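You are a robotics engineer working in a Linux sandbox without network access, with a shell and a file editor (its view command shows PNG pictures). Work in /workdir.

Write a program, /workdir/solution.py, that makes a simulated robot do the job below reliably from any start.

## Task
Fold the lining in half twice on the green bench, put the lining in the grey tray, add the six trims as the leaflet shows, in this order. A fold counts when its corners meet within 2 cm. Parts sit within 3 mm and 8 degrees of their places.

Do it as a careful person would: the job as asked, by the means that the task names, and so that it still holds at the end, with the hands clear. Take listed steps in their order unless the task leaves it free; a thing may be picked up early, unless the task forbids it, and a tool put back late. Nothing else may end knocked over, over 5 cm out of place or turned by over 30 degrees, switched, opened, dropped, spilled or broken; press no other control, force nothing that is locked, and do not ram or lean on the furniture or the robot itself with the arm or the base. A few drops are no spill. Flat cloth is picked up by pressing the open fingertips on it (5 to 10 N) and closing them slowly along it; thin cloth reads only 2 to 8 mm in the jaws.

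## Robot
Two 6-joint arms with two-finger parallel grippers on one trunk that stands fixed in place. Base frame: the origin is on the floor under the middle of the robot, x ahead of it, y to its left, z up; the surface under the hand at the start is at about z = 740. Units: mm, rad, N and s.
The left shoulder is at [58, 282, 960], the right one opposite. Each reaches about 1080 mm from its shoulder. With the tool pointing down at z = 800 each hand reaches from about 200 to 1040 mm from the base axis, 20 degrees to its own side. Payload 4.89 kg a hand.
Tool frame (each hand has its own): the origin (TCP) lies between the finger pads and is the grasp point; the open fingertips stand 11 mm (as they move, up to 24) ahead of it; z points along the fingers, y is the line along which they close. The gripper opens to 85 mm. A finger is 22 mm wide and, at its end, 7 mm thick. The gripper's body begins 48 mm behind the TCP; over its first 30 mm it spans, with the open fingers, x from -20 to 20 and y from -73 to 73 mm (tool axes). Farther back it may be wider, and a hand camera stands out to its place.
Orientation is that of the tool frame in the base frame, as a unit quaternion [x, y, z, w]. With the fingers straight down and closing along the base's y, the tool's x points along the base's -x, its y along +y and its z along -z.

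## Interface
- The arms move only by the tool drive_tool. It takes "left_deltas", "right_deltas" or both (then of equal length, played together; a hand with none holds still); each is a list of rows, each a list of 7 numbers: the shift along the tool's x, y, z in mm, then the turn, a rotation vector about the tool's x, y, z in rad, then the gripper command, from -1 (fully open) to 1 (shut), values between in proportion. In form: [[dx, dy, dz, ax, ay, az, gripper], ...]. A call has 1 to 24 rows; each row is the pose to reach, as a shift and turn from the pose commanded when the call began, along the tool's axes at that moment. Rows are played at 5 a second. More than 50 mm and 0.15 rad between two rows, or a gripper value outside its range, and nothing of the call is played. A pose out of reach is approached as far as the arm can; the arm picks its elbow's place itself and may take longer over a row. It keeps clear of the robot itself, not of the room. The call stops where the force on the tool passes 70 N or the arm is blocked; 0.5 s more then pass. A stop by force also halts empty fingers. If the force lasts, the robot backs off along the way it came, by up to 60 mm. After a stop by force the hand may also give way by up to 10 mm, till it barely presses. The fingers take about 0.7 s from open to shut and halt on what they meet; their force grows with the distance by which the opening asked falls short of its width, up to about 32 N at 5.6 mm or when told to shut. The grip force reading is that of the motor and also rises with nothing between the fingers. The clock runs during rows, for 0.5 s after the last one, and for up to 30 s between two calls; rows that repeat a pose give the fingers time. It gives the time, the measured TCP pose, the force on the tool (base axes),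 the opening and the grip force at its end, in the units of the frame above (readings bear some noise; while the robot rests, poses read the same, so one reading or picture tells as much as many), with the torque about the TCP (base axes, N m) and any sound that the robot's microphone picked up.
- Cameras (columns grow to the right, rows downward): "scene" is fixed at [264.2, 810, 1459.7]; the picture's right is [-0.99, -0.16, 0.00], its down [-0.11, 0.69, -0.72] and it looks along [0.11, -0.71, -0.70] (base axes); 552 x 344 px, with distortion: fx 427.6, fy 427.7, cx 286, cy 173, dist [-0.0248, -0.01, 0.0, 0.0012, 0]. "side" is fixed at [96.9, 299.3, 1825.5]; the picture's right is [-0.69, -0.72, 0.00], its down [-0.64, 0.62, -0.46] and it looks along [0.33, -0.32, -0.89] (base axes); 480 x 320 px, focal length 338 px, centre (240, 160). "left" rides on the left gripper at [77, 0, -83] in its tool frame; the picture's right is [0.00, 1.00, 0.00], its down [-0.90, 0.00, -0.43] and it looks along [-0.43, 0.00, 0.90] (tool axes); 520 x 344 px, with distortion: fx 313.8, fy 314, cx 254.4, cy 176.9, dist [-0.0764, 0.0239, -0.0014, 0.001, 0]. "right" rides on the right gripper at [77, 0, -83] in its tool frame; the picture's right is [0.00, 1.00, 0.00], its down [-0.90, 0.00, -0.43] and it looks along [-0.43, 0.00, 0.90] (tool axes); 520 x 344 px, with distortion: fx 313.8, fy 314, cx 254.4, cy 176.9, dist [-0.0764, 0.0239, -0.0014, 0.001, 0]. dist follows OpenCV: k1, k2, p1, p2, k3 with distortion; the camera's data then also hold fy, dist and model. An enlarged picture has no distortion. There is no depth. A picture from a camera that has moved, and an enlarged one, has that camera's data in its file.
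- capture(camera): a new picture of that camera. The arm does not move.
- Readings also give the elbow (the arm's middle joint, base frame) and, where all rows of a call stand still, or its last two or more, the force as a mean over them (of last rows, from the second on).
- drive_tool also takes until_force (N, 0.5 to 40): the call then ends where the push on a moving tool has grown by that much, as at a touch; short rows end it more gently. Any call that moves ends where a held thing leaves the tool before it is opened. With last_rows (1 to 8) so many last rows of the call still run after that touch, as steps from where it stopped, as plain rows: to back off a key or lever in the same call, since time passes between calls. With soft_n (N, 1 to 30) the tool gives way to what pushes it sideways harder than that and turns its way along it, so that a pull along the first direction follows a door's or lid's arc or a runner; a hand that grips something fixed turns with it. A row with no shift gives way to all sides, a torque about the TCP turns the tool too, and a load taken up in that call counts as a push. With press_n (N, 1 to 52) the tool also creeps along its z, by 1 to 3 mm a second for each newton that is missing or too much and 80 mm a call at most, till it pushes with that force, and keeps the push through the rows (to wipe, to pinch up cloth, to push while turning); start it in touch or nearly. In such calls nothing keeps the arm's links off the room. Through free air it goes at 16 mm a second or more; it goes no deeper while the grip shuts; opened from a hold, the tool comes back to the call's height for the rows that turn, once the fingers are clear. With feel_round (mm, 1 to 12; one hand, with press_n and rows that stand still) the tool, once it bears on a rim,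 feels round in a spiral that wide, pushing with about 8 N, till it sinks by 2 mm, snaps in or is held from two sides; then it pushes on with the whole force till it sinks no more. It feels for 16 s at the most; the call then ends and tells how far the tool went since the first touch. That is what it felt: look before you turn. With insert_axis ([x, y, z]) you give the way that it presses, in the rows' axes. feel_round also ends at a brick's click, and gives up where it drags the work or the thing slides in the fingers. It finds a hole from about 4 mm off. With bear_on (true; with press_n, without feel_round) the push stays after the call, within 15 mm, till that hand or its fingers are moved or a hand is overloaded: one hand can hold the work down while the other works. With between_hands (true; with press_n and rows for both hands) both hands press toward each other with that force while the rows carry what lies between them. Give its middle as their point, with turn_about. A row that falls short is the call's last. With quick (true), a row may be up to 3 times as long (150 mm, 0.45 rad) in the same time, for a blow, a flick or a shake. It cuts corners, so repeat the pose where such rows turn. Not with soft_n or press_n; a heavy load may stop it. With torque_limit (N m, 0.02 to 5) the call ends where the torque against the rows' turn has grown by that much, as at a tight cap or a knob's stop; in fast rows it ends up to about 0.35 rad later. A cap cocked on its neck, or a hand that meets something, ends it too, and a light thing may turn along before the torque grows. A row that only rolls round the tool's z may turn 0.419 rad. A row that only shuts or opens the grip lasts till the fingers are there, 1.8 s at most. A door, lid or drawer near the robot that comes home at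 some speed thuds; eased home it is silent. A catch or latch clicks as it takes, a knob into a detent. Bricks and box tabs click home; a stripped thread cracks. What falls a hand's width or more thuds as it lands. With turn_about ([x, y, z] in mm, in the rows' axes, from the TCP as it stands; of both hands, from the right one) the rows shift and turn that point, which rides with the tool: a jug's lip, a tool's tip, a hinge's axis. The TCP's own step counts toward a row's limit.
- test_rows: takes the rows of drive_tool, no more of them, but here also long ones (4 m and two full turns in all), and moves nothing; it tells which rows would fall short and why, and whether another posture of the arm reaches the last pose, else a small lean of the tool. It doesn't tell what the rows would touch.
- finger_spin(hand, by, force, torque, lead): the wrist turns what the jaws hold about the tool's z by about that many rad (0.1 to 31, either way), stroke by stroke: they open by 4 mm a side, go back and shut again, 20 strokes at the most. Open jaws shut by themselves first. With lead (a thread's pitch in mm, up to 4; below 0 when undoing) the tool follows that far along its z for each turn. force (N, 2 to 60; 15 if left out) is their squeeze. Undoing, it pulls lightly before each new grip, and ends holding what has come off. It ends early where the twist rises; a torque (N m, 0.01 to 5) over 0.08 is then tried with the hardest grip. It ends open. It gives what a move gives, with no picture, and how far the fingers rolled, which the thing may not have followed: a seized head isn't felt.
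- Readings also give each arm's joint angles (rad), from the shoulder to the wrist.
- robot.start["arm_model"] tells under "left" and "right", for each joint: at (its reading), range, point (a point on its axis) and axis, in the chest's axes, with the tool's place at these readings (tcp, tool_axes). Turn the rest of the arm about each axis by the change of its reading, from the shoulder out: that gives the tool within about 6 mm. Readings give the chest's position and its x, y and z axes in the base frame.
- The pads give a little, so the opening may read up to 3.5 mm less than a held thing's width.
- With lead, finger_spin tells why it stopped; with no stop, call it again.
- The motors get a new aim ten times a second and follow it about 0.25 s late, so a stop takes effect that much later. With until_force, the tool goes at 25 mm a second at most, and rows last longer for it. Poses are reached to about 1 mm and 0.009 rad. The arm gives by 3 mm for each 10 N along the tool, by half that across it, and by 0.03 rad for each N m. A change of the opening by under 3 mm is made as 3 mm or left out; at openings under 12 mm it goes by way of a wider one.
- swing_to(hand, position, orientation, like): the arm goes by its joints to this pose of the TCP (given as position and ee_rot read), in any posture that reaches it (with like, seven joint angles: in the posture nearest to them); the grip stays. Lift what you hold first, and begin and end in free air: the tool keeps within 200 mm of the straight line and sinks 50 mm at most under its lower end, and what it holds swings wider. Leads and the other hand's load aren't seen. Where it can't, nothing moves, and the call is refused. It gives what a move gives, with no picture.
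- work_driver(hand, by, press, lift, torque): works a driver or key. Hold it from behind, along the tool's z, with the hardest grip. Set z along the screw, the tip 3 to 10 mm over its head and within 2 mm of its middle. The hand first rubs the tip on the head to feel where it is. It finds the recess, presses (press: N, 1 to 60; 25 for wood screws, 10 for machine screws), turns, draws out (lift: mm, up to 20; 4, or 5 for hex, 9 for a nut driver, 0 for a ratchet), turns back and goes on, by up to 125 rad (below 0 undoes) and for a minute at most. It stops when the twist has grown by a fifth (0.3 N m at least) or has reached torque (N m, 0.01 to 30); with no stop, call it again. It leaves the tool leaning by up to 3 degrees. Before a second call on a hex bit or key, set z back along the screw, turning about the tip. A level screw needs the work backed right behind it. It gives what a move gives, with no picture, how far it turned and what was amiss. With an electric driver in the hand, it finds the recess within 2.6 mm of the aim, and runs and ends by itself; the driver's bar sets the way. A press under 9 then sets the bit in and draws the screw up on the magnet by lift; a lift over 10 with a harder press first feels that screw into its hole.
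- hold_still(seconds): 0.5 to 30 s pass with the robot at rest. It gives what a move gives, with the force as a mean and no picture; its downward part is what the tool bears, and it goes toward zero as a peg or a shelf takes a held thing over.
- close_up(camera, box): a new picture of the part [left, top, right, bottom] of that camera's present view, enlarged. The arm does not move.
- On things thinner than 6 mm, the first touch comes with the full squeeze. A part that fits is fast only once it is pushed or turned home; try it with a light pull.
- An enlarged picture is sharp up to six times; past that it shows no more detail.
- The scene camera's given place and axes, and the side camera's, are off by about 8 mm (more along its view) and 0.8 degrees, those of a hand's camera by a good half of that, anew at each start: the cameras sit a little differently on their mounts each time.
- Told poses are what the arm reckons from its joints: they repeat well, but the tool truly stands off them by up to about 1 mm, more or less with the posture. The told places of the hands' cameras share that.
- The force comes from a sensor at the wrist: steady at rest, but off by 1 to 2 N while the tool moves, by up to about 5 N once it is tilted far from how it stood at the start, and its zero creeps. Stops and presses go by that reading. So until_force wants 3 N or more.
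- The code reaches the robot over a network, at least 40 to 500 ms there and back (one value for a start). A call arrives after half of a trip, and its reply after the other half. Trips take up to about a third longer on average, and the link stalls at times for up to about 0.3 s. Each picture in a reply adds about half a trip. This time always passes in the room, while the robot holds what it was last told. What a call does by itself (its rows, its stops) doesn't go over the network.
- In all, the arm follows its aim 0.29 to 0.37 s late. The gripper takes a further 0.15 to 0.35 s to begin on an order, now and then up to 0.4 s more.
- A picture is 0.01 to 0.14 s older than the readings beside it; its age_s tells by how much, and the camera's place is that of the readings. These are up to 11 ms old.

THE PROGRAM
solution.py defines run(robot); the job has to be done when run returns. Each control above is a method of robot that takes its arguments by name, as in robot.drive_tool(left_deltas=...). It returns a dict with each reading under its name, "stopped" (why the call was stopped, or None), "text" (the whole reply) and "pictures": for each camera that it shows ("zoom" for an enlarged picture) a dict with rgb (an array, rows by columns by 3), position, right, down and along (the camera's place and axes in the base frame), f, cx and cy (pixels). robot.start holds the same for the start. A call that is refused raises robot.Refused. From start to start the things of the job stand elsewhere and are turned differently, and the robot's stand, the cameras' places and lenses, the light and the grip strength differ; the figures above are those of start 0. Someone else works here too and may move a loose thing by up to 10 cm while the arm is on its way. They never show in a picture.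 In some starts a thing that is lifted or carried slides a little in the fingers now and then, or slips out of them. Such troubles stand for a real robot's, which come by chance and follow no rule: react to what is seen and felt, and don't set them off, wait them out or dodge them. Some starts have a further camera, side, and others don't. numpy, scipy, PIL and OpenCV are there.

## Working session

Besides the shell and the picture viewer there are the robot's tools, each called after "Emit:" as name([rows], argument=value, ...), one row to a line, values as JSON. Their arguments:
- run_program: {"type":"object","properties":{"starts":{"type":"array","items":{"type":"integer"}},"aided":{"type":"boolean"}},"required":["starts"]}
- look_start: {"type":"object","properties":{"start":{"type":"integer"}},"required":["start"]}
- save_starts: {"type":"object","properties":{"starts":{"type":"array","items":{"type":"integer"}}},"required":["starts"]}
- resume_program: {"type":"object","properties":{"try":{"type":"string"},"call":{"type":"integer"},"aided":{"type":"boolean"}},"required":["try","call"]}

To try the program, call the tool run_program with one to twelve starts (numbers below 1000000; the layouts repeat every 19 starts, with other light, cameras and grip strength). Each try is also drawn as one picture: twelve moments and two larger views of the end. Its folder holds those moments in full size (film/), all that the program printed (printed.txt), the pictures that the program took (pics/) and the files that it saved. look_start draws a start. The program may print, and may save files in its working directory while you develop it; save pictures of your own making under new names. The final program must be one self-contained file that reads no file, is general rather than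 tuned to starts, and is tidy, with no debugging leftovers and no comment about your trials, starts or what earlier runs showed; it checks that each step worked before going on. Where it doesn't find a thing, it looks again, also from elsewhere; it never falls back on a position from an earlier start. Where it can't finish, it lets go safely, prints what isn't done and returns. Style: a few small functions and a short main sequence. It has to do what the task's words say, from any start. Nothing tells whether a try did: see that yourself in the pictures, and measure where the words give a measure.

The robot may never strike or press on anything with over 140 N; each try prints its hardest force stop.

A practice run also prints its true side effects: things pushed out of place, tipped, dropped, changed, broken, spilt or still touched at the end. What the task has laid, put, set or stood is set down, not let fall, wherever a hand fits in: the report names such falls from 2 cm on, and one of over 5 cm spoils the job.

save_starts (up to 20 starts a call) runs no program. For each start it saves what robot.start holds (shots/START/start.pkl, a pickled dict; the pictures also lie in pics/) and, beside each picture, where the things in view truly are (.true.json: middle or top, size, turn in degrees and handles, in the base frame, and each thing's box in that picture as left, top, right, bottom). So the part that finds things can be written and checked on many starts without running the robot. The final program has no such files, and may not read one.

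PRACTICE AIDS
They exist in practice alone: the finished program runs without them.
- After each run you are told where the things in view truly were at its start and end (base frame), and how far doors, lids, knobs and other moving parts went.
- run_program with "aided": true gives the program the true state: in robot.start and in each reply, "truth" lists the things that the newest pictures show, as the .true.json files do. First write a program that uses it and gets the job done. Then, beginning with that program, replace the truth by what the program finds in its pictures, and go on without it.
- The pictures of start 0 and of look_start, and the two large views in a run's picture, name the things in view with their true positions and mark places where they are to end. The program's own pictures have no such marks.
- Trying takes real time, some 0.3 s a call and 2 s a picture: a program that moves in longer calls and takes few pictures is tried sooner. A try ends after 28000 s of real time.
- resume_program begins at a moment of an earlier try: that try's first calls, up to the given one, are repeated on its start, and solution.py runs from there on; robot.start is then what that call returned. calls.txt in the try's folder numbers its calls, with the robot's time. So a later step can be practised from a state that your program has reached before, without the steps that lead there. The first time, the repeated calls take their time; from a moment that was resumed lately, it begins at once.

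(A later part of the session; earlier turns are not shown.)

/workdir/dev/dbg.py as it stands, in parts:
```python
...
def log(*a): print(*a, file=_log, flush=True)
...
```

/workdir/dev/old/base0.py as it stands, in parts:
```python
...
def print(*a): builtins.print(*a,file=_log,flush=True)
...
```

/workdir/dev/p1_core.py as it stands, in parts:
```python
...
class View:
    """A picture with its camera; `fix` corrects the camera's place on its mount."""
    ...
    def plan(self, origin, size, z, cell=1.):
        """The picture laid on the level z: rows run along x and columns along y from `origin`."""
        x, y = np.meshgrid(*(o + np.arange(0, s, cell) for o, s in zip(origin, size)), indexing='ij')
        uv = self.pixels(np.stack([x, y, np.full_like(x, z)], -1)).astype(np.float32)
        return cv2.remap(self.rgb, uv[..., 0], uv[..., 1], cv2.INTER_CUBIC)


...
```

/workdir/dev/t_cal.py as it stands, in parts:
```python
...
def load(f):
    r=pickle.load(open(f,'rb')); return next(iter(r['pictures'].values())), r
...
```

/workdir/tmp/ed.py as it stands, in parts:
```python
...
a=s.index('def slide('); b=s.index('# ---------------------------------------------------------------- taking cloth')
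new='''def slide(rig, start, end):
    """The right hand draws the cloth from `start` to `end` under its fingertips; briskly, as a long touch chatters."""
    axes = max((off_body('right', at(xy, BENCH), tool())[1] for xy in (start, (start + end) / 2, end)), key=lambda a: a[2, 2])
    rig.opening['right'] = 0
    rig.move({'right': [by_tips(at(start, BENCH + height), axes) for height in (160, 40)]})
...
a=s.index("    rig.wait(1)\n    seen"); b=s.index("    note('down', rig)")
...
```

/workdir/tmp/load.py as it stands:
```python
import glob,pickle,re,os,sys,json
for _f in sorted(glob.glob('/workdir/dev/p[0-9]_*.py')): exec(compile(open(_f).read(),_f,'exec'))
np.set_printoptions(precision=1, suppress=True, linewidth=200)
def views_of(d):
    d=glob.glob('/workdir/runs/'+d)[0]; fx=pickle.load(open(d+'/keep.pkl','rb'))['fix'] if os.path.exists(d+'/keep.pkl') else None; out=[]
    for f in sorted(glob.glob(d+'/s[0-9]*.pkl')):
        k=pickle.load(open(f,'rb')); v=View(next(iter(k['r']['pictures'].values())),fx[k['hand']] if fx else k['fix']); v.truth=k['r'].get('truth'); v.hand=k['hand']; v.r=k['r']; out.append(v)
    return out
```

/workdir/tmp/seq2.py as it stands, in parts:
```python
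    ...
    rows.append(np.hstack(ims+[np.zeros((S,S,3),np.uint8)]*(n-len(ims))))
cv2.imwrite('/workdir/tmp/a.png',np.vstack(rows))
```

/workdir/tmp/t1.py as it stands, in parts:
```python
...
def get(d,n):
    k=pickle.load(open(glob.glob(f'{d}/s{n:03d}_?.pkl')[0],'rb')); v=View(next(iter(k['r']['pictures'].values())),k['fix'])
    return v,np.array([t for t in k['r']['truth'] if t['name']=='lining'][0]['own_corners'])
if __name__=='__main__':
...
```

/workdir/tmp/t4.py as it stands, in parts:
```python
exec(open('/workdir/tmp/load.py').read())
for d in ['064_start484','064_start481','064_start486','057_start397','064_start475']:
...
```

Emit:
run_program(starts=[494,495,496,497,498,499,500,501,502,503,504,505], aided=true)

```text
start 494: the program ran to its end; ended at 320 s after 172 calls; force stops 0; side effects: none; picture: runs/065_start494/film.png
truly, at the start (base frame, mm): lining middle [407.0, -355.0, 753.0], its own corners [[380.0, -401.0, 741.0], [317.0, -346.0, 741.0], [361.0, -203.0, 741.0], [522.0, -417.0, 741.0]], 38% lying open; green bench top [620.0, 125.0, 740.0], turned 90.0 degrees; grey tray top [360.0, 170.0, 746.0], turned -90.0 degrees; small webbing roll middle [540.0, 433.0, 761.0], turned -9.0 degrees; small thread cone middle [466.0, 446.0, 788.0], turned -84.0 degrees; zip tape roll middle [418.0, 368.0, 764.0], turned -84.0 degrees; wound bobbin middle [406.0, 421.0, 755.0], turned 35.0 degrees; wound bobbin middle [357.0, 361.0, 755.0], turned -50.0 degrees; strap buckle middle [247.0, 392.0, 755.0], turned 75.0 degrees; tray leaflet middle [690.0, -10.0, 873.0], turned -90.0 degrees; grey tray middle [420.0, 170.0, 774.0], turned -90.0 degrees; trims board middle [400.0, 401.0, 747.0], turned -84.0 degrees
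truly, at the end (base frame, mm): lining middle [359.0, 182.0, 749.0], its own corners [[433.0, 111.0, 747.0], [434.0, 111.0, 752.0], [426.0, 101.0, 749.0], [435.0, 111.0, 748.0]], 26% lying open; green bench top [620.0, 125.0, 740.0], turned 90.0 degrees; grey tray top [360.0, 170.0, 746.0], turned -90.0 degrees; small webbing roll middle [540.0, 433.0, 761.0], turned -9.0 degrees; small thread cone middle [466.0, 446.0, 788.0], turned -84.0 degrees; zip tape roll middle [418.0, 368.0, 764.0], turned -84.0 degrees; wound bobbin middle [406.0, 421.0, 755.0], turned 35.0 degrees; wound bobbin middle [357.0, 361.0, 755.0], turned -50.0 degrees; strap buckle middle [247.0, 392.0, 755.0], turned 75.0 degrees; grey tray middle [420.0, 170.0, 774.0], turned -90.0 degrees; trims board middle [400.0, 401.0, 747.0], turned -84.0 degrees; tray leaflet middle [690.0, -10.0, 873.0], turned -90.0 degrees

start 495: the program ran to its end; ended at 314 s after 158 calls; force stops 0; side effects: none; picture: runs/065_start495/film.png
truly, at the start (base frame, mm): lining middle [535.0, -412.0, 753.0], its own corners [[493.0, -449.0, 741.0], [447.0, -378.0, 741.0], [543.0, -260.0, 741.0], [619.0, -509.0, 741.0]], 39% lying open; green bench top [670.0, 75.0, 740.0], turned 90.0 degrees; grey tray top [410.0, 120.0, 746.0], turned -90.0 degrees; small webbing roll middle [586.0, 300.0, 761.0], turned -94.0 degrees; small thread cone middle [585.0, 474.0, 759.0], turned 177.0 degrees; zip tape roll middle [476.0, 308.0, 764.0], turned -94.0 degrees; wound bobbin middle [457.0, 366.0, 755.0], turned 154.0 degrees; wound bobbin middle [401.0, 367.0, 755.0], turned 131.0 degrees; strap buckle middle [313.0, 347.0, 757.0], turned -23.0 degrees; tray leaflet middle [740.0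, -60.0, 873.0], turned -90.0 degrees; trims board middle [464.0, 344.0, 747.0], turned -94.0 degrees; roll of pouch cloth middle [904.0, -450.0, 782.0], turned -180.0 degrees; grey tray middle [470.0, 120.0, 774.0], turned -90.0 degrees
truly, at the end (base frame, mm): lining middle [412.0, 115.0, 749.0], its own corners [[485.0, 47.0, 747.0], [488.0, 45.0, 753.0], [469.0, 18.0, 747.0], [489.0, 49.0, 748.0]], 27% lying open; green bench top [670.0, 75.0, 740.0], turned 90.0 degrees; grey tray top [410.0, 120.0, 746.0], turned -90.0 degrees; small webbing roll middle [586.0, 300.0, 761.0], turned -94.0 degrees; small thread cone middle [585.0, 474.0, 759.0], turned 177.0 degrees; zip tape roll middle [476.0, 308.0, 764.0], turned -94.0 degrees; wound bobbin middle [457.0, 366.0, 755.0], turned 154.0 degrees; wound bobbin middle [401.0, 367.0, 755.0], turned 131.0 degrees; strap buckle middle [313.0, 347.0, 757.0], turned -23.0 degrees; grey tray middle [470.0, 120.0, 774.0], turned -90.0 degrees; trims board middle [464.0, 344.0, 747.0], turned -94.0 degrees; tray leaflet middle [740.0, -60.0, 873.0], turned -90.0 degrees

start 496: the program ran to its end; ended at 274 s after 164 calls; force stops 0; side effects: none; picture: runs/065_start496/film.png
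truly, at the start (base frame, mm): lining middle [426.0, -448.0, 758.0], its own corners [[394.0, -480.0, 741.0], [342.0, -437.0, 755.0], [368.0, -394.0, 745.0], [524.0, -515.0, 741.0]], 27% lying open; green bench top [620.0, 125.0, 740.0], turned 90.0 degrees; grey tray top [360.0, 170.0, 746.0], turned -90.0 degrees; small webbing roll middle [582.0, 346.0, 760.0], turned -114.0 degrees; small thread cone middle [529.0, 421.0, 788.0], turned 93.0 degrees; zip tape roll middle [418.0, 372.0, 764.0], turned -18.0 degrees; wound bobbin middle [312.0, 428.0, 755.0], turned -132.0 degrees; wound bobbin middle [407.0, 433.0, 755.0], turned 87.0 degrees; strap buckle middle [295.0, 350.0, 759.0], turned 19.0 degrees; tray leaflet middle [690.0, -10.0, 873.0], turned -90.0 degrees; grey tray middle [420.0, 170.0, 774.0], turned -90.0 degrees; trims board middle [415.0, 390.0, 747.0], turned -90.0 degrees
truly, at the end (base frame, mm): lining middle [361.0, 169.0, 749.0], its own corners [[434.0, 92.0, 747.0], [436.0, 105.0, 750.0], [424.0, 82.0, 749.0], [437.0, 94.0, 748.0]], 26% lying open; grey tray top [360.0, 170.0, 746.0], turned -90.0 degrees; small webbing roll middle [582.0, 346.0, 760.0], turned -114.0 degrees; small thread cone middle [529.0, 421.0, 788.0], turned 93.0 degrees; zip tape roll middle [418.0, 372.0, 764.0], turned -18.0 degrees; wound bobbin middle [312.0, 428.0, 755.0], turned -132.0 degrees; wound bobbin middle [407.0, 433.0, 755.0], turned 87.0 degrees; strap buckle middle [295.0, 350.0, 759.0], turned 19.0 degrees; grey tray middle [420.0, 170.0, 774.0], turned -90.0 degrees; trims board middle [415.0, 390.0, 747.0], turned -90.0 degrees; tray leaflet middle [690.0, -10.0, 873.0], turned -90.0 degrees

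start 497: the program ran to its end; ended at 1291 s after 1115 calls; force stops 0; side effects: lining is still touched; picture: runs/065_start497/film.png
truly, at the start (base frame, mm): lining middle [524.0, -470.0, 755.0], its own corners [[509.0, -512.0, 741.0], [434.0, -485.0, 744.0], [473.0, -320.0, 741.0], [630.0, -528.0, 741.0]], 36% lying open; green bench top [720.0, 25.0, 740.0], turned 90.0 degrees; grey tray top [460.0, 70.0, 746.0], turned -90.0 degrees; small webbing roll middle [608.0, 373.0, 760.0], turned -4.0 degrees; small thread cone middle [434.0, 339.0, 788.0], turned 68.0 degrees; zip tape roll middle [547.0, 258.0, 764.0], turned -88.0 degrees; wound bobbin middle [497.0, 314.0, 755.0], turned 154.0 degrees; wound bobbin middle [479.0, 265.0, 755.0], turned -88.0 degrees; strap buckle middle [361.0, 263.0, 753.0], turned -165.0 degrees; trims board middle [531.0, 292.0, 747.0], turned -88.0 degrees; grey tray middle [520.0, 70.0, 774.0], turned -90.0 degrees; tray leaflet middle [790.0, -110.0, 873.0], turned -90.0 degrees
truly, at the end (base frame, mm): lining middle [420.0, -198.0, 745.0], its own corners [[512.0, -246.0, 741.0], [504.0, -227.0, 766.0], [501.0, -248.0, 769.0], [514.0, -240.0, 741.0]], 26% lying open; grey tray top [460.0, 70.0, 746.0], turned -90.0 degrees; small webbing roll middle [608.0, 373.0, 760.0], turned -4.0 degrees; small thread cone middle [434.0, 339.0, 788.0], turned 68.0 degrees; zip tape roll middle [547.0, 258.0, 764.0], turned -88.0 degrees; wound bobbin middle [497.0, 314.0, 755.0], turned 154.0 degrees; wound bobbin middle [479.0, 265.0, 755.0], turned -88.0 degrees; strap buckle middle [361.0, 263.0, 753.0], turned -165.0 degrees; grey tray middle [520.0, 70.0, 774.0], turned -90.0 degrees;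 tray leaflet middle [790.0, -110.0, 873.0], turned -90.0 degrees

start 498: the program ran to its end; ended at 316 s after 183 calls; force stops 0; side effects: none; picture: runs/065_start498/film.png
truly, at the start (base frame, mm): lining middle [366.0, -433.0, 759.0], its own corners [[320.0, -468.0, 741.0], [298.0, -389.0, 747.0], [323.0, -369.0, 760.0], [451.0, -514.0, 741.0]], 27% lying open; green bench top [620.0, 125.0, 740.0], turned 90.0 degrees; grey tray top [360.0, 170.0, 746.0], turned -90.0 degrees; small webbing roll middle [543.0, 357.0, 761.0], turned 56.0 degrees; small thread cone middle [482.0, 448.0, 788.0], turned -81.0 degrees; zip tape roll middle [435.0, 351.0, 764.0], turned 38.0 degrees; wound bobbin middle [394.0, 424.0, 755.0], turned -47.0 degrees; wound bobbin middle [351.0, 334.0, 755.0], turned 75.0 degrees; strap buckle middle [274.0, 421.0, 759.0], turned -33.0 degrees; tray leaflet middle [691.0, -38.0, 873.0], turned -90.0 degrees; grey tray middle [420.0, 170.0, 774.0], turned -90.0 degrees; trims board middle [396.0, 383.0, 747.0], turned -91.0 degrees
truly, at the end (base frame, mm): lining middle [352.0, 178.0, 749.0], its own corners [[416.0, 100.0, 747.0], [406.0, 94.0, 750.0], [388.0, 73.0, 747.0], [421.0, 100.0, 748.0]], 27% lying open; green bench top [620.0, 125.0, 740.0], turned 90.0 degrees; grey tray top [360.0, 170.0, 746.0], turned -90.0 degrees; small webbing roll middle [543.0, 357.0, 761.0], turned 56.0 degrees; small thread cone middle [482.0, 448.0, 788.0], turned -81.0 degrees; zip tape roll middle [435.0, 351.0, 764.0], turned 38.0 degrees; wound bobbin middle [394.0, 424.0, 755.0], turned -47.0 degrees; wound bobbin middle [351.0, 334.0, 755.0], turned 75.0 degrees; strap buckle middle [274.0,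 421.0, 759.0], turned -33.0 degrees; grey tray middle [420.0, 170.0, 774.0], turned -90.0 degrees; trims board middle [396.0, 383.0, 747.0], turned -91.0 degrees; tray leaflet middle [691.0, -38.0, 873.0], turned -90.0 degrees

start 499: the program ran to its end; ended at 331 s after 183 calls; force stops 0; side effects: none; picture: runs/065_start499/film.png
truly, at the start (base frame, mm): lining middle [456.0, -364.0, 753.0], its own corners [[418.0, -397.0, 741.0], [369.0, -333.0, 741.0], [444.0, -219.0, 741.0], [556.0, -455.0, 741.0]], 38% lying open; green bench top [620.0, 125.0, 740.0], turned 90.0 degrees; grey tray top [360.0, 170.0, 746.0], turned -90.0 degrees; small webbing roll middle [545.0, 360.0, 761.0], turned -87.0 degrees; small thread cone middle [517.0, 528.0, 759.0], turned -20.0 degrees; zip tape roll middle [421.0, 362.0, 764.0], turned 98.0 degrees; wound bobbin middle [363.0, 426.0, 755.0], turned -87.0 degrees; wound bobbin middle [336.0, 363.0, 755.0], turned 163.0 degrees; strap buckle middle [274.0, 382.0, 758.0], turned 118.0 degrees; tray leaflet middle [690.0, -10.0, 873.0], turned -90.0 degrees; grey tray middle [420.0, 170.0, 774.0], turned -90.0 degrees; trims board middle [418.0, 389.0, 747.0], turned -87.0 degrees; roll of pouch cloth middle [854.0, -400.0, 782.0], turned -180.0 degrees
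truly, at the end (base frame, mm): lining middle [352.0, 169.0, 749.0], its own corners [[422.0, 91.0, 747.0], [411.0, 85.0, 751.0], [402.0, 73.0, 747.0], [423.0, 91.0, 748.0]], 27% lying open; green bench top [620.0, 125.0, 740.0], turned 90.0 degrees; grey tray top [360.0, 170.0, 746.0], turned -90.0 degrees; small webbing roll middle [545.0, 360.0, 761.0], turned -87.0 degrees; small thread cone middle [517.0, 528.0, 759.0], turned -20.0 degrees; zip tape roll middle [421.0, 362.0, 764.0], turned 98.0 degrees; wound bobbin middle [363.0, 426.0, 755.0], turned -87.0 degrees; wound bobbin middle [336.0, 363.0, 755.0], turned 163.0 degrees; strap buckle middle [274.0, 382.0, 758.0], turned 118.0 degrees; grey tray middle [420.0, 170.0, 774.0], turned -90.0 degrees; trims board middle [418.0, 389.0, 747.0], turned -87.0 degrees; tray leaflet middle [690.0, -10.0, 873.0], turned -90.0 degrees

start 500: the program ran to its end; ended at 249 s after 152 calls; force stops 0; side effects: lining is still touched; picture: runs/065_start500/film.png
truly, at the start (base frame, mm): lining middle [458.0, -534.0, 754.0], its own corners [[429.0, -572.0, 741.0], [367.0, -522.0, 742.0], [404.0, -438.0, 749.0], [570.0, -592.0, 741.0]], 33% lying open; green bench top [620.0, 25.0, 740.0], turned 90.0 degrees; grey tray top [360.0, 70.0, 746.0], turned -90.0 degrees; small webbing roll middle [564.0, 312.0, 761.0], turned 98.0 degrees; small thread cone middle [442.0, 431.0, 759.0], turned -173.0 degrees; zip tape roll middle [418.0, 240.0, 764.0], turned -80.0 degrees; wound bobbin middle [317.0, 251.0, 755.0], turned -170.0 degrees; wound bobbin middle [321.0, 328.0, 755.0], turned 23.0 degrees; strap buckle middle [245.0, 306.0, 752.0], turned -90.0 degrees; grey tray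 middle [420.0, 70.0, 774.0], turned -90.0 degrees; trims board middle [415.0, 290.0, 747.0], turned -90.0 degrees; tray leaflet middle [690.0, -110.0, 873.0], turned -90.0 degrees
truly, at the end (base frame, mm): lining middle [407.0, -200.0, 751.0], its own corners [[494.0, -252.0, 741.0], [489.0, -225.0, 796.0], [484.0, -232.0, 803.0], [500.0, -249.0, 741.0]], 25% lying open; green bench top [620.0, 25.0, 740.0], turned 90.0 degrees; grey tray top [360.0, 70.0, 746.0], turned -90.0 degrees; small webbing roll middle [564.0, 312.0, 761.0], turned 98.0 degrees; small thread cone middle [442.0, 431.0, 759.0], turned -173.0 degrees; zip tape roll middle [418.0, 240.0, 764.0], turned -80.0 degrees; wound bobbin middle [317.0, 251.0, 755.0], turned -170.0 degrees; wound bobbin middle [321.0, 328.0, 755.0], turned 23.0 degrees; strap buckle middle [245.0, 306.0, 752.0], turned -90.0 degrees; tray leaflet middle [690.0, -110.0, 873.0], turned -90.0 degrees; grey tray middle [420.0, 70.0, 774.0], turned -90.0 degrees

start 501: the program ran to its end; ended at 280 s after 153 calls; force stops 0; side effects: lining is still touched; picture: runs/065_start501/film.png
truly, at the start (base frame, mm): lining middle [359.0, -552.0, 758.0], its own corners [[320.0, -564.0, 741.0], [282.0, -499.0, 750.0], [344.0, -476.0, 791.0], [409.0, -660.0, 741.0]], 29% lying open; green bench top [620.0, 25.0, 740.0], turned 90.0 degrees; grey tray top [360.0, 70.0, 746.0], turned -90.0 degrees; small webbing roll middle [563.0, 351.0, 761.0], turned -111.0 degrees; small thread cone middle [469.0, 333.0, 788.0], turned -87.0 degrees; zip tape roll middle [418.0, 257.0, 764.0], turned -87.0 degrees; wound bobbin middle [400.0, 317.0, 755.0], turned -38.0 degrees; wound bobbin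 middle [349.0, 264.0, 755.0], turned -87.0 degrees; strap buckle middle [271.0, 353.0, 755.0], turned 64.0 degrees; tray leaflet middle [690.0, -110.0, 873.0], turned -90.0 degrees; grey tray middle [420.0, 70.0, 774.0], turned -90.0 degrees; trims board middle [401.0, 291.0, 747.0], turned -87.0 degrees; roll of pouch cloth middle [854.0, -500.0, 782.0], turned -180.0 degrees
truly, at the end (base frame, mm): lining middle [402.0, -201.0, 751.0], its own corners [[495.0, -249.0, 741.0], [482.0, -219.0, 797.0], [481.0, -228.0, 807.0], [498.0, -247.0, 741.0]], 25% lying open; green bench top [620.0, 25.0, 740.0], turned 90.0 degrees; grey tray top [360.0, 70.0, 746.0], turned -90.0 degrees; small webbing roll middle [563.0, 351.0, 761.0], turned -111.0 degrees; small thread cone middle [469.0, 333.0, 788.0], turned -87.0 degrees; zip tape roll middle [418.0, 257.0, 764.0], turned -87.0 degrees; wound bobbin middle [400.0, 317.0, 755.0], turned -38.0 degrees; wound bobbin middle [349.0, 264.0, 755.0], turned -87.0 degrees; strap buckle middle [271.0, 353.0, 755.0], turned 64.0 degrees; tray leaflet middle [690.0, -110.0, 873.0], turned -90.0 degrees; grey tray middle [420.0, 70.0, 774.0], turned -90.0 degrees

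start 502: the program ran to its end; ended at 303 s after 175 calls; force stops 0; side effects: none; picture: runs/065_start502/film.png
truly, at the start (base frame, mm): lining middle [442.0, -526.0, 756.0], its own corners [[397.0, -546.0, 741.0], [368.0, -474.0, 748.0], [443.0, -446.0, 747.0], [493.0, -634.0, 741.0]], 32% lying open; green bench top [670.0, 75.0, 740.0], turned 90.0 degrees; grey tray top [410.0, 120.0, 746.0], turned -90.0 degrees; small webbing roll middle [634.0, 401.0, 759.0], turned -174.0 degrees; small thread cone middle [489.0, 402.0, 788.0], turned -18.0 degrees; zip tape roll middle [480.0, 305.0, 764.0], turned -90.0 degrees; wound bobbin middle [418.0, 344.0, 755.0], turned 171.0 degrees; wound bobbin middle [373.0, 383.0, 755.0], turned -103.0 degrees; strap buckle middle [565.0, 313.0, 755.0], turned 3.0 degrees; trims board middle [465.0, 340.0, 747.0], turned -90.0 degrees; tray leaflet middle [740.0, -60.0, 873.0], turned -90.0 degrees; grey tray middle [470.0, 120.0, 774.0], turned -90.0 degrees
truly, at the end (base frame, mm): lining middle [408.0, 124.0, 749.0], its own corners [[474.0, 40.0, 748.0], [481.0, 58.0, 749.0], [472.0, 40.0, 749.0], [477.0, 44.0, 748.0]], 25% lying open; green bench top [670.0, 75.0, 740.0], turned 90.0 degrees; grey tray top [410.0, 120.0, 746.0], turned -90.0 degrees; small webbing roll middle [634.0, 401.0, 759.0], turned -174.0 degrees; small thread cone middle [489.0, 402.0, 788.0], turned -18.0 degrees; zip tape roll middle [480.0, 305.0, 764.0], turned -90.0 degrees; wound bobbin middle [418.0, 344.0, 755.0], turned 171.0 degrees; wound bobbin middle [373.0, 383.0, 755.0], turned -103.0 degrees; strap buckle middle [565.0, 313.0, 755.0], turned 3.0 degrees; grey tray middle [470.0, 120.0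, 774.0], turned -90.0 degrees; trims board middle [465.0, 340.0, 747.0], turned -90.0 degrees; tray leaflet middle [740.0, -60.0, 873.0], turned -90.0 degrees

start 503: the program ran to its end; ended at 351 s after 188 calls; force stops 0; side effects: none; picture: runs/065_start503/film.png
truly, at the start (base frame, mm): lining middle [388.0, -389.0, 755.0], its own corners [[360.0, -418.0, 741.0], [299.0, -371.0, 745.0], [355.0, -286.0, 741.0], [481.0, -476.0, 741.0]], 32% lying open; green bench top [620.0, 175.0, 740.0], turned 90.0 degrees; grey tray top [360.0, 220.0, 746.0], turned -90.0 degrees; small webbing roll middle [570.0, 451.0, 761.0], turned 163.0 degrees; small thread cone middle [461.0, 476.0, 788.0], turned -113.0 degrees; zip tape roll middle [417.0, 391.0, 764.0], turned -4.0 degrees; wound bobbin middle [399.0, 465.0, 755.0], turned 105.0 degrees; wound bobbin middle [362.0, 415.0, 755.0], turned -90.0 degrees; strap buckle middle [279.0, 424.0, 759.0], turned 163.0 degrees; tray leaflet middle [690.0, 40.0, 873.0], turned -90.0 degrees; grey tray middle [420.0, 220.0, 774.0], turned -90.0 degrees; trims board middle [415.0, 440.0, 747.0], turned -90.0 degrees
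truly, at the end (base frame, mm): lining middle [359.0, 212.0, 749.0], its own corners [[432.0, 143.0, 747.0], [430.0, 139.0, 753.0], [412.0, 112.0, 747.0], [435.0, 144.0, 749.0]], 28% lying open; green bench top [620.0, 175.0, 740.0], turned 90.0 degrees; grey tray top [360.0, 220.0, 746.0], turned -90.0 degrees; small webbing roll middle [570.0, 451.0, 761.0], turned 163.0 degrees; small thread cone middle [461.0, 476.0, 788.0], turned -113.0 degrees; zip tape roll middle [417.0, 391.0, 764.0], turned -4.0 degrees; wound bobbin middle [399.0, 465.0, 755.0], turned 105.0 degrees; wound bobbin middle [362.0, 415.0, 755.0], turned -90.0 degrees; strap buckle middle [279.0, 424.0, 759.0], turned 163.0 degrees; grey tray middle [420.0, 220.0, 774.0], turned -90.0 degrees; trims board middle [415.0, 440.0, 747.0], turned -90.0 degrees; tray leaflet middle [690.0, 40.0, 873.0], turned -90.0 degrees

start 504: the program ran to its end; ended at 303 s after 148 calls; force stops 0; side effects: lining is still touched; picture: runs/065_start504/film.png
truly, at the start (base frame, mm): lining middle [487.0, -411.0, 754.0], its own corners [[447.0, -431.0, 741.0], [411.0, -368.0, 745.0], [550.0, -257.0, 741.0], [549.0, -514.0, 741.0]], 37% lying open; green bench top [670.0, 75.0, 740.0], turned 90.0 degrees; grey tray top [410.0, 120.0, 746.0], turned -90.0 degrees; small webbing roll middle [603.0, 414.0, 760.0], turned 78.0 degrees; small thread cone middle [338.0, 397.0, 788.0], turned 24.0 degrees; zip tape roll middle [472.0, 302.0, 764.0], turned -90.0 degrees; wound bobbin middle [466.0, 378.0, 755.0], turned 28.0 degrees; wound bobbin middle [405.0, 376.0, 755.0], turned 53.0 degrees; strap buckle middle [303.0, 286.0, 755.0], turned 1.0 degrees; grey tray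 middle [470.0, 120.0, 774.0], turned -90.0 degrees; trims board middle [457.0, 337.0, 747.0], turned -90.0 degrees; tray leaflet middle [740.0, -60.0, 873.0], turned -90.0 degrees
truly, at the end (base frame, mm): lining middle [404.0, -136.0, 756.0], its own corners [[489.0, -171.0, 822.0], [488.0, -172.0, 813.0], [494.0, -198.0, 742.0], [489.0, -193.0, 741.0]], 26% lying open; green bench top [670.0, 75.0, 740.0], turned 90.0 degrees; grey tray top [410.0, 120.0, 746.0], turned -90.0 degrees; small webbing roll middle [603.0, 414.0, 760.0], turned 78.0 degrees; small thread cone middle [338.0, 397.0, 788.0], turned 24.0 degrees; zip tape roll middle [472.0, 302.0, 764.0], turned -90.0 degrees; wound bobbin middle [466.0, 378.0, 755.0], turned 28.0 degrees; wound bobbin middle [405.0, 376.0, 755.0], turned 53.0 degrees; strap buckle middle [303.0, 286.0, 755.0], turned 1.0 degrees; tray leaflet middle [740.0, -60.0, 873.0], turned -90.0 degrees; grey tray middle [470.0, 120.0, 774.0], turned -90.0 degrees

start 505: the program ran to its end; ended at 301 s after 172 calls; force stops 0; side effects: none; picture: runs/065_start505/film.png
truly, at the start (base frame, mm): lining middle [388.0, -415.0, 755.0], its own corners [[344.0, -440.0, 741.0], [321.0, -399.0, 762.0], [378.0, -278.0, 741.0], [446.0, -497.0, 742.0]], 33% lying open; green bench top [620.0, 125.0, 740.0], turned 90.0 degrees; grey tray top [360.0, 170.0, 746.0], turned -90.0 degrees; small webbing roll middle [564.0, 363.0, 761.0], turned -71.0 degrees; small thread cone middle [534.0, 444.0, 788.0], turned 84.0 degrees; zip tape roll middle [414.0, 367.0, 764.0], turned -91.0 degrees; wound bobbin middle [392.0, 429.0, 755.0], turned -50.0 degrees; wound bobbin middle [346.0, 378.0, 755.0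], turned -91.0 degrees; strap buckle middle [249.0, 362.0, 755.0], turned 133.0 degrees; tray leaflet middle [690.0, -10.0, 873.0], turned -90.0 degrees; trims board middle [400.0, 402.0, 747.0], turned -91.0 degrees; grey tray middle [420.0, 170.0, 774.0], turned -90.0 degrees
truly, at the end (base frame, mm): lining middle [360.0, 170.0, 749.0], its own corners [[431.0, 88.0, 747.0], [436.0, 106.0, 750.0], [423.0, 83.0, 749.0], [431.0, 92.0, 748.0]], 26% lying open; green bench top [620.0, 125.0, 740.0], turned 90.0 degrees; grey tray top [360.0, 170.0, 746.0], turned -90.0 degrees; small webbing roll middle [564.0, 363.0, 761.0], turned -71.0 degrees; small thread cone middle [534.0, 444.0, 788.0], turned 84.0 degrees; zip tape roll middle [414.0, 367.0, 764.0], turned -91.0 degrees; wound bobbin middle [392.0, 429.0, 755.0], turned -50.0 degrees; wound bobbin middle [346.0, 378.0, 755.0], turned -91.0 degrees; strap buckle middle [249.0, 362.0, 755.0], turned 133.0 degrees; grey tray middle [420.0, 170.0, 774.0], turned -90.0 degrees; trims board middle [400.0, 402.0, 747.0], turned -91.0 degrees; tray leaflet middle [690.0, -10.0, 873.0], turned -90.0 degrees
```

```bash
cd /workdir; python3 tmp/cl.py 065 | cut -c1-290
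```

```text
494 sweep ((22, 9, 0),) ooottFrST t 317 [303,300,295,264] strip True[160.  320.6] L (-4,-4) R (-2,2) up 1 (1,3,1) held (2,-8,-5) | packet (-3,3) (-1,-9) (-6,-21) = 26 | tray (-2,0) (-1,0) (-9,-10) = 13 
495 sweep ((22, 9, 0),) ootFrST t 310 [291,256,310,295] strip True[162.3 319.5] L (3,3) R (6,2) up 1 (3,-5,-1) held (6,-11,-7) | packet (4,2) (-2,-23) (4,-14) = 25 | tray (4,2) (-16,-29) (3,-2) = 36 
496 sweep ((25, 20, 1), (45, 25, 0.5)) ooooFrST t 271 [310,304,308,309] strip True[161.  319.8] L (8,6) R (4,2) up 1 (-1,-7,-3) held (2,-3,-8) | packet (3,3) (-4,-12) (-2,4) = 22 | tray (3,2) (-10,-10) (2,13) = 25 
497 sweep ((25, 20, 1), (45, 25, 0.5)) oootFr t 226 [303,306,315,312] strip True[161.  320.7] L (3,4) R (5,5) up 1 (8,-6,-3) held (4,-3,-8) CRASH , line 328, in _iterencode_list
498 sweep ((20, 14, 0), (50, 14, 0)) oooootFrST t 314 [307,301,314,316] strip True[161.6 321.3] L (8,7) R (7,0) up 1 (12,-10,-1) held (2,-4,-12) | packet (5,3) (-3,-28) (2,-7) = 32 | tray (5,0) (-28,-27) (-10,-6) = 42 
499 sweep ((20, 14, 0), (50, 14, 0)) ootottFrST t 327 [304,280,312,311] strip True[161.8 318. ] L (3,1) R (1,-2) up 1 (0,-1,-2) held (3,-6,-1) | packet (1,-1) (-10,-27) (-2,-21) = 28 | tray (1,0) (-20,-18) (-11,-6) = 27 
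500 sweep ((20, 14, 0), (50, 14, 0)) oooootFr!! t 234 [306,305,316,302] strip True[161.9 319.4] L (6,4) R (8,1) up 1 (13,-5,-2) held (2,-5,-9) FAILED an arm could not get where it had to l[ 461.1 -236.7  80
501 sweep ((22, 9, 0),) oooottFr!! t 263 [306,304,314,313] strip True[161.  320.8] L (6,7) R (3,0) up 1 (14,-8,-2) held (2,-2,-11) FAILED an arm could not get where it had to l[ 457.  -233.6  80
502 sweep ((20, 14, 0), (50, 14, 0)) ooootFrST t 301 [307,305,314,310] strip True[159.2 317.9] L (4,3) R (-1,-2) up 1 (17,-4,-2) held (4,-5,-11) | packet (1,-1) (-3,-11) (3,8) = 20 | tray (3,4) (-2,0) (7,18) = 20 
503 sweep ((25, 20, 1), (45, 25, 0.5)) ooottotFrST t 348 [261,271,263,303] strip True[162.4 319. ] L (4,2) R (4,0) up 1 (1,-1,-3) held (3,-3,-3) | packet (3,3) (0,-6) (5,-1) = 9 | tray (3,1) (-20,-31) (-2,-4) = 39 
504 sweep ((25, 20, 1), (45, 25, 0.5)) oooottFr!! t 286 [255,259,295,309] strip True[163.3 323.4] L (-8,5) R (-4,8) up 1 (1,-5,-2) held (2,-6,5) FAILED the other end of the lining was not seen l[ 459.  -173.4
505 sweep ((22, 9, 0),) ooootFrST t 298 [307,310,314,309] strip True[161.1 320.1] L (5,3) R (1,5) up 1 (19,-6,-2) held (3,-5,-8) | packet (0,5) (-6,-10) (1,8) = 19 | tray (0,4) (-8,-5) (5,18) = 26 
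```

```bash
cd /workdir; for s in 503 498 495; do grep -E "NOTE (corner|held|tail|down)|REL|put_in_tray|pinch" runs/065_start$s/log.txt | tail -n +2 | sed -E 's/array//g; s/ +/ /g; s/\[ /[/g' | cut -c1-235; echo; done; grep -m6 -A0 '!call' runs/065_start497/log.txt | cut -c1-420
```

```text
 NOTE corner [488. 26.7 764.5] 1 0 [420.1 -31.6 878.9] TRUE [[506, -282, 741], [490, 29, 764], [489, 29, 767], [511, -282, 742]]
 NOTE held [([-28.3, -2.6, -24.9]), ([-31.4, 0.8, -22.1])] l[475.5 18.2 789.3] F[-1.3 1.3 -2.6] g2.0/36.2 r[416.2 -55.4 891.5] F[-0.1 0.1 -0.5] g2.0/45.1
 NOTE tail [503.1 -170.9] 12.59299902335694 111.22231598126497 [28.9 20.7] 30 TRUE [[500, -174, 741], [517, -15, 943], [513, -18, 946], [504, -172, 742]]
 NOTE tail [498.3 -148.9] 27.921874399348834 111.22231598126497 [28.9 20.7] 30 TRUE [[496, -153, 741], [494, -124, 820], [491, -134, 820], [499, -150, 742]]
 NOTE down [([-25.7, 12.4, -21.8]), ([-26.7, -1.5, -25.4])] l[466.5 -157.6 772.4] F[-4.9 -3.6 -0.5] g2.0/36.7 r[362.9 -197.2 777.3] F[6. 4. 1.9] g2.0/44.7
REL right off l[468.5 -156.3 772.4] F[0.5 0. 1.1] g2.0/36.1 [[1, -8, -15], [-7, 13, 16], [0, 0, 13], [5, -5, -14]] at [493 -146 756] spread 39 top 773.0
REL left open l[468.5 -156.2 772.6] F[0.3 0. 0.5] g20.0/0.0 [[0, -2, -16], [0, 4, 17], [-4, -2, 14], [3, 0, -15]] at [495 -152 757] spread 34 top 775.0
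REL swept l[485.1 -191.5 787.8] F[-0.1 -0.2 0.1] g20.0/0.0 [[-2, 1, -3], [3, 0, 4], [-2, -5, 0], [1, 4, -2]] at [498 -156 744] spread 9 top 759.0
REL RESULT packet L area 0.27 c[400.2 -119.8] size[163.7 161.9] fill 0.971 rot 23 [[-2, 1, -3], [3, 0, 4], [-2, -5, 0], [1, 4, -2]] at [498 -156 744] spread 9 top 759.0
[177-181 s40 t334 r608] pinch {'left': '([371.7 -53.6] )'} 35.0 -1 -> l[378.6 -68.3 766.1] F[-1.5 2. 5.5] g2.4/12.6 r[449.7 -420.5 1078.5] F[0.7 0.2 0.3] g85.2/0.1
[177-185 s40 t348 r658] put_in_tray L area 0.27 c[400.2 -119.8] size[163.7 161.9] fill 0.971 rot 23 ['C[296.7 -82.3] d1.0', 'C[443.6 -19.4] d1.1', 'C[364.9 -219.1] d1.8', 'C[499.4 -155.4] d2.0'] TRUE [[432, 143, 747], [430, 139, 753], 
REL RESULT tray L area 0.28 c[358.6 211.5] size[163.6 181.3] fill 0.901 rot -2 [[4, 8, -2], [2, 4, 4], [-15, -22, -2], [7, 9, 0]] at [427 134 749] spread 39 top 766.0

 NOTE corner [497.9 -24. 765. ] 1 11 [420.8 -83.9 878. ] TRUE [[505, -333, 741], [494, -27, 765], [502, -19, 776], [512, -332, 742]]
 NOTE held [([-27.9, 0.3, -19.8]), ([-25.9, -3.5, -31.7])] l[482.7 -32.8 789.9] F[0.7 1.7 2.1] g2.0/38.7 r[416.1 -107.5 890.7] F[-2.6 0.2 0.4] g2.0/38.6
 NOTE tail [500.7 -204.2] 10.638868126420267 113.85741326243314 [30.4 21.2] 30 TRUE [[495, -208, 741], [512, -44, 939], [509, -50, 953], [502, -206, 741]]
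 NOTE tail [496.6 -184.3] 24.871551269171132 113.85741326243314 [30.4 21.2] 30 TRUE [[493, -188, 741], [487, -153, 818], [486, -165, 828], [499, -185, 741]]
 NOTE down [([-25.6, 10. , -18.3]), ([-19.6, -1. , -32. ])] l[462.6 -191. 773.7] F[-6.4 -3.4 -1.1] g2.0/39.0 r[355.7 -227.1 777.8] F[4.4 3.6 2.3] g2.0/39.3
REL right off l[464.6 -190.2 773.1] F[-1.3 -0.1 -0.3] g2.0/39.2 [[2, -7, -16], [-6, 14, 13], [-4, -3, 20], [8, -4, -16]] at [489 -182 757] spread 38 top 778.0
REL left open l[464.6 -190.2 773.1] F[-1.5 -0.4 -0.9] g20.0/0.1 [[2, 0, -17], [-1, 6, 14], [-9, -9, 21], [8, 3, -17]] at [489 -188 758] spread 44 top 780.0
REL swept l[479.8 -224.9 777.7] F[-1.1 0. -0.5] g20.0/0.0 [[-1, 8, -3], [1, 1, 9], [-4, -20, -3], [4, 11, -3]] at [494 -196 744] spread 32 top 761.0
REL RESULT packet L area 0.28 c[400.7 -154.3] size[166.1 171.3] fill 0.933 rot 21 [[-1, 8, -3], [1, 1, 9], [-4, -20, -3], [4, 11, -3]] at [494 -196 744] spread 32 top 761.0
[172-176 s40 t300 r591] pinch {'left': '([372.8 -86.1] )'} 35.0 -1 -> l[379. -101.7 768.3] F[-1.8 1.6 10.7] g3.6/38.7 r[448.8 -419.9 1080.5] F[0.4 0. -0.2] g85.1/0.0
[172-180 s40 t314 r650] put_in_tray L area 0.28 c[400.7 -154.3] size[166.1 171.3] fill 0.933 rot 21 ['C[447. -54.1] d1.4', 'C[297.7 -109.4] d1.5', 'C[359.9 -249.1] d2.2', 'C[486.2 -217. ] d3.5'] TRUE [[416, 100, 747], [406, 94, 750], [
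REL RESULT tray L area 0.28 c[349.8 176.8] size[171.2 177.4] fill 0.875 rot -11 [[8, 8, -1], [-1, 2, 2], [-19, -18, -1], [13, 8, 0]] at [407 91 748] spread 42 top 770.0

 NOTE corner [492. -75.6 762.2] 3 0 [420.8 -129.7 878.2] TRUE [[506, -382, 741], [495, -73, 764], [496, -69, 768], [512, -380, 741]]
 NOTE held [([-30.4, 0.1, -22. ]), ([-24.9, -11.1, -29.2])] l[478.5 -82.8 788. ] F[-0.9 1.3 0.1] g1.9/38.1 r[415.8 -153.4 890.8] F[-0.5 -1.5 -0.5] g1.9/34.6
 NOTE tail [502.6 -207.9] 10.112069176299002 112.20985579264112 [29.6 19.2] 30 TRUE [[500, -213, 741], [517, -49, 944], [513, -56, 950], [505, -210, 741]]
 NOTE tail [499.6 -189.3] 22.176762225435564 112.20985579264112 [29.6 19.2] 30 TRUE [[499, -194, 741], [495, -163, 821], [492, -173, 824], [503, -190, 741]]
 NOTE down [([-25.1, 12.6, -23. ]), ([-29.8, -22.9, -3.5])] l[467.8 -196.3 773.2] F[-2.9 -2.7 1. ] g1.9/37.7 r[359.7 -226. 777.6] F[5. 1.3 1.2] g1.9/35.8
REL right off l[468.9 -195.5 772.3] F[0.4 -1.7 2.1] g1.9/38.0 [[2, -7, -15], [-6, 13, 18], [0, -2, 13], [5, -4, -15]] at [494 -188 756] spread 40 top 776.0
REL left open l[469. -195.6 771.7] F[0.5 -1.9 1.4] g20.0/0.0 [[0, -1, -16], [0, 4, 17], [-5, -6, 15], [4, 3, -16]] at [497 -194 757] spread 34 top 775.0
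REL swept l[472.1 -204.6 773.1] F[-0.1 1.3 0.5] g20.0/0.0 [[3, 3, -18], [-1, 0, 17], [-10, -7, 19], [7, 5, -18]] at [496 -201 759] spread 43 top 778.0
REL RESULT packet L area 0.28 c[410.4 -158.5] size[163.4 167.5] fill 0.966 rot 15 [[-1, 8, -3], [2, -5, 8], [-3, -14, -2], [2, 10, -3]] at [501 -206 744] spread 25 top 758.0
[147-151 s37 t297 r557] pinch {'left': '([390.2 -87.7] )'} 35.0 -1 -> l[394.9 -103.3 766. ] F[-0.2 3. 5.9] g4.0/6.8 r[450.1 -420. 1080.5] F[0.4 -0.5 -0.6] g85.1/0.0
[147-155 s37 t310 r606] put_in_tray L area 0.28 c[410.4 -158.5] size[163.4 167.5] fill 0.966 rot 15 ['C[465.4 -61.9] d1.0', 'C[311.8 -105.1] d1.2', 'C[358.2 -250.5] d1.4', 'C[501.5 -214.3] d2.8'] TRUE [[485, 47, 747], [488, 45, 753], [
REL RESULT tray L area 0.27 c[410.6 113.7] size[157. 180.] fill 0.923 rot 0 [[2, 7, -1], [5, 5, 4], [-13, -21, -1], [6, 9, 0]] at [482 39 748] spread 36 top 764.0

    !call 133 drive_tool [] stopped=None ["right hand out of reach, approached as far as the arm can: row 2 (row 2: the arm would meet the robot's body; short by 8.0 mm and 0.0 rad)", "right hand out of reach, approached as far as the arm can: row 2 (row 2: the arm would meet the robot's body; short by 8.0 mm and 0.0 rad)"]
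    !call 134 drive_tool [] stopped=None ["right hand out of reach, approached as far as the arm can: row 1 (row 1: the arm would meet the robot's body; short by 4.0 mm and 0.0 rad)", "right hand out of reach, approached as far as the arm can: row 1 (row 1: the arm would meet the robot's body; short by 4.0 mm and 0.0 rad)"]
    !call 135 drive_tool [] stopped=None ["right hand out of reach, approached as far as the arm can: row 1 (row 1: the arm would meet the robot's body; short by 4.0 mm and 0.0 rad)", "right hand out of reach, approached as far as the arm can: row 1 (row 1: the arm would meet the robot's body; short by 4.0 mm and 0.0 rad)"]
    !call 136 drive_tool [] stopped=None ["right hand out of reach, approached as far as the arm can: row 1 (row 1: the arm would meet the robot's body; short by 4.0 mm and 0.0 rad)", "right hand out of reach, approached as far as the arm can: row 1 (row 1: the arm would meet the robot's body; short by 4.0 mm and 0.0 rad)"]
    !call 137 drive_tool [] stopped=None ["right hand out of reach, approached as far as the arm can: row 1 (row 1: the arm would meet the robot's body; short by 4.0 mm and 0.0 rad)", "right hand out of reach, approached as far as the arm can: row 1 (row 1: the arm would meet the robot's body; short by 4.0 mm and 0.0 rad)"]
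    !call 138 drive_tool [] stopped=None ["right hand out of reach, approached as far as the arm can: row 1 (row 1: the arm would meet the robot's body; short by 4.0 mm and 0.0 rad)", "right hand out of reach, approached as far as the arm can: row 1 (row 1: the arm would meet the robot's body; short by 4.0 mm and 0.0 rad)"]
```

```bash
cd /workdir; cat > tmp/f1.py <<'E'
import re,glob,sys,numpy as np,ast
np.set_printoptions(precision=0,suppress=True,linewidth=200)
def arr(l,pre=''): return np.array(ast.literal_eval(re.search(pre+r'(\[\[.*?\]\])',l).group(1)),float)
R={}
for run in sys.argv[1:]:
  for f in sorted(glob.glob(f'runs/{run}_*/log.txt')):
    L=open(f).read().split('\n'); c=None; veer=28 if run>='065' else 40 if "'veer': 40" in L[0] else 0
    for i,l in enumerate(L):
        if '] find_lining' in l and 'TRUE' in l: c=arr(l,'TRUE ')
        if '] first_fold' in l:
            try:
                j=max(k for k in range(i) if '] pinch' in L[k])
                pts=[np.array([float(x) for x in m.split()]) for m in re.findall(r"\(\[([-\d. ]+)\] \)",L[j])]
                e=arr(next(x for x in L[i:] if '] find_lining' in x),'TRUE '); h=arr([x for x in L[j:i] if 'NOTE hang' in x][-1]); out=[]; ids=''
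                ac=pts[0]-pts[1]; ah=np.array([ac[1],-ac[0]])
                for p in pts:
                    k=min(range(4),key=lambda k:np.linalg.norm((c[k]+c[k-1])[:2]/2-p)); a,b=(k,(k-1)%4) if c[k,:2]@ah>c[k-1,:2]@ah else ((k-1)%4,k)
                    ids+=f'{a}{b}'; out+=[int((e[a]-e[b])[1]),int((h[a]-h[b])[1])]
                R.setdefault((ids,veer),[]).append(f"{f[14:17]}:{out[0]},{out[2]}(h{out[1]},{out[3]})r{np.degrees(np.arctan2(ah[1],ah[0])):.0f}")
            except Exception as ex: pass
for k in sorted(R): print(k,' '.join(R[k]))
E
python3 tmp/f1.py 055 057 061 064 065
```

```text
('0312', 0) 385:-16,2(h-13,4)r30
('1023', 0) 380:-2,-5(h2,-5)r40 381:-4,-2(h-1,-5)r42 398:-1,-5(h7,-5)r40 457:1,-1(h15,-4)r37 461:13,12(h10,27)r47
('1023', 28) 504:-5,-8(h3,-7)r51
('1023', 40) 478:-6,-7(h-1,-6)r38 480:-3,-8(h1,-6)r45 485:-4,-9(h0,-10)r38
('2130', 0) 382:6,2(h7,0)r22 383:3,2(h6,-14)r-25 384:7,2(h8,2)r39 388:7,1(h7,-3)r21 389:-2,-6(h1,-10)r21 390:3,3(h4,1)r-22 392:-9,-10(h-15,-10)r12 395:4,2(h5,1)r22 397:6,3(h11,-1)r-2 381:4,1(h4,-1)r-10 384:5,2(h7,2)r-12 385:4,2(h8,-2)r-10 386:3,-1(h5,-9)r-16 387:4,-1(h7,-2)r-19 391:3,2(h7,1)r14 392:5,4(h8,0)r37 394:5,2(h8,1)r-20 395:8,2(h10,-3)r30 458:-10,-11(h-9,-15)r16 464:4,1(h7,-3)r23 466:5,3(h9,-2)r-3 475:4,3(h3,-3)r-8 476:4,0(h6,-5)r35 477:8,8(h10,8)r41 479:4,0(h9,-9)r22 481:0,-3(h3,-5)r-5 482:4,5(h8,2)r-9
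('2130', 28) 494:4,-2(h4,-6)r17 495:3,2(h4,-1)r11 496:6,2(h11,1)r24 497:4,5(h7,3)r13 498:7,0(h12,1)r18 499:1,-2(h4,-6)r8 500:4,1(h4,1)r20 501:7,0(h9,-1)r15 502:3,-2(h8,2)r25 503:2,0(h4,-4)r21 505:3,5(h7,5)r29
('2130', 40) 483:-8,-6(h-3,-7)r41 484:39,6(h9,3)r39
('3201', 0) 393:-10,-9(h-9,-4)r-39 394:-3,2(h-7,-3)r42 396:1,0(h-5,-3)r-26
```

```bash
cd /workdir; cat > tmp/f2.py <<'E'
import re,glob,sys,numpy as np,ast
def arr(l,pre=''): return np.array(ast.literal_eval(re.search(pre+r'(\[\[.*?\]\])',l).group(1)),float)
for run in sys.argv[1:]:
  for f in sorted(glob.glob(f'runs/{run}_*/log.txt')):
    L=open(f).read().split('\n'); c=None
    for i,l in enumerate(L):
        if '] find_lining' in l and 'TRUE' in l: c=arr(l,'TRUE ')
        if '] first_fold' in l:
            try:
                e=arr(next(x for x in L[i:] if '] find_lining' in x),'TRUE ')
                sd=[np.linalg.norm(c[k]-c[k-1]) for k in range(4)]
                if min(sd)<304: continue
                ang=[np.degrees(np.arccos((c[k-1]-c[k])@(c[(k+1)%4]-c[k])/sd[k]/sd[(k+1)%4]))-90 for k in range(4)]
                o=np.argsort(-e[:,1])
                print(f[5:8],f[14:17],np.round(sd),'diag',round(np.linalg.norm(c[0]-c[2])),round(np.linalg.norm(c[1]-c[3])),np.round(ang,1),'left',o[:2],'dy',(e[2]-e[1])[1],(e[3]-e[0])[1],'strip hems',round(np.linalg.norm(e[2]-e[3])),round(np.linalg.norm(e[0]-e[1])))
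            except Exception as ex: pass
E
python3 tmp/f2.py 055 057 064 065 | grep "left \[[12] [12]"
```

```text
055 382 [307. 309. 317. 316.] diag 444 439 [ 0.9  0.3 -2.2  1. ] left [2 1] dy 6.0 2.0 strip hems 318 314
055 388 [304. 311. 317. 314.] diag 443 438 [ 0.9 -0.2 -2.   1.3] left [2 1] dy 7.0 1.0 strip hems 317 311
055 395 [310. 310. 316. 315.] diag 444 440 [ 0.4  0.6 -1.6  0.6] left [2 1] dy 4.0 2.0 strip hems 317 315
057 386 [310. 312. 314. 312.] diag 441 442 [ 0.5 -0.5 -0.3  0.3] left [2 1] dy 3.0 -1.0 strip hems 317 313
057 387 [308. 313. 317. 315.] diag 442 443 [ 1.1 -0.8 -0.9  0.5] left [2 1] dy 4.0 -1.0 strip hems 318 313
057 391 [314. 312. 313. 315.] diag 444 442 [ 0.1  0.5 -0.4 -0.1] left [2 1] dy 3.0 2.0 strip hems 316 315
057 392 [314. 310. 315. 313.] diag 446 438 [-0.6  1.2 -1.3  0.8] left [2 1] dy 5.0 4.0 strip hems 315 314
057 394 [314. 315. 314. 314.] diag 447 442 [-0.7  0.6 -0.6  0.8] left [2 1] dy 5.0 2.0 strip hems 317 314
057 395 [307. 304. 314. 316.] diag 442 435 [ 0.7  1.4 -2.6  0.5] left [2 1] dy 8.0 2.0 strip hems 317 311
064 481 [310. 311. 312. 312.] diag 438 442 [ 0.8 -0.5  0.2 -0.4] left [1 2] dy 0.0 -3.0 strip hems 317 314
064 482 [312. 315. 316. 310.] diag 446 439 [-1.   0.  -0.8  1.8] left [2 1] dy 4.0 5.0 strip hems 315 316
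064 484 [310. 309. 313. 317.] diag 445 438 [-0.   1.5 -2.   0.5] left [2 1] dy 39.0 6.0 strip hems 304 272
065 496 [310. 305. 308. 310.] diag 439 433 [-0.6  1.5 -1.1  0.2] left [2 1] dy 6.0 2.0 strip hems 317 313
065 501 [307. 305. 314. 313.] diag 443 433 [ 0.1  1.4 -2.8  1.3] left [2 1] dy 7.0 0.0 strip hems 317 310
065 502 [307. 305. 314. 311.] diag 440 435 [ 0.6  0.4 -1.7  0.7] left [2 1] dy 3.0 -2.0 strip hems 313 308
065 505 [307. 311. 315. 310.] diag 445 434 [-0.8  0.6 -2.   2.2] left [2 1] dy 3.0 5.0 strip hems 314 316
```

```bash
cd /workdir; cat > tmp/pk.py <<'E'
exec(open('/workdir/tmp/load.py').read())
# pk.py run starts : close picture of the packet and the tray picture, with true corners
S=int(sys.argv[3]) if len(sys.argv)>3 else 230; cols=[]
for s in sys.argv[2].split(','):
    d=glob.glob(f'/workdir/runs/{sys.argv[1]}_start{s}')[0]; ims=[]
    for f in sorted(glob.glob(d+'/s[0-9]*.pkl'))[-2:]:
        k=pickle.load(open(f,'rb')); v=View(next(iter(k['r']['pictures'].values())),k['fix']); t=[t for t in k['r']['truth'] if t['name']=='lining'][0]
        c=np.array(t['centre'][:2]); im=v.plan(c-125,[250,250],748,250/S)[:S,:S][::-1,::-1,::-1].copy()
        for j,p in enumerate(t['own_corners']): cv2.circle(im,tuple(int(x) for x in ((c+125-p[:2])*S/250)[::-1]),2,[(255,0,0),(0,0,255),(255,0,255),(255,255,0)][j],-1)
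        cv2.putText(im,s,(2,12),0,.45,(255,255,255)); ims.append(im)
    cols.append(np.vstack(ims))
cv2.imwrite('/workdir/tmp/a.png',np.hstack(cols))
E
python3 tmp/pk.py 065 503,495,498,505,496 280
```

```text
(no output)
```

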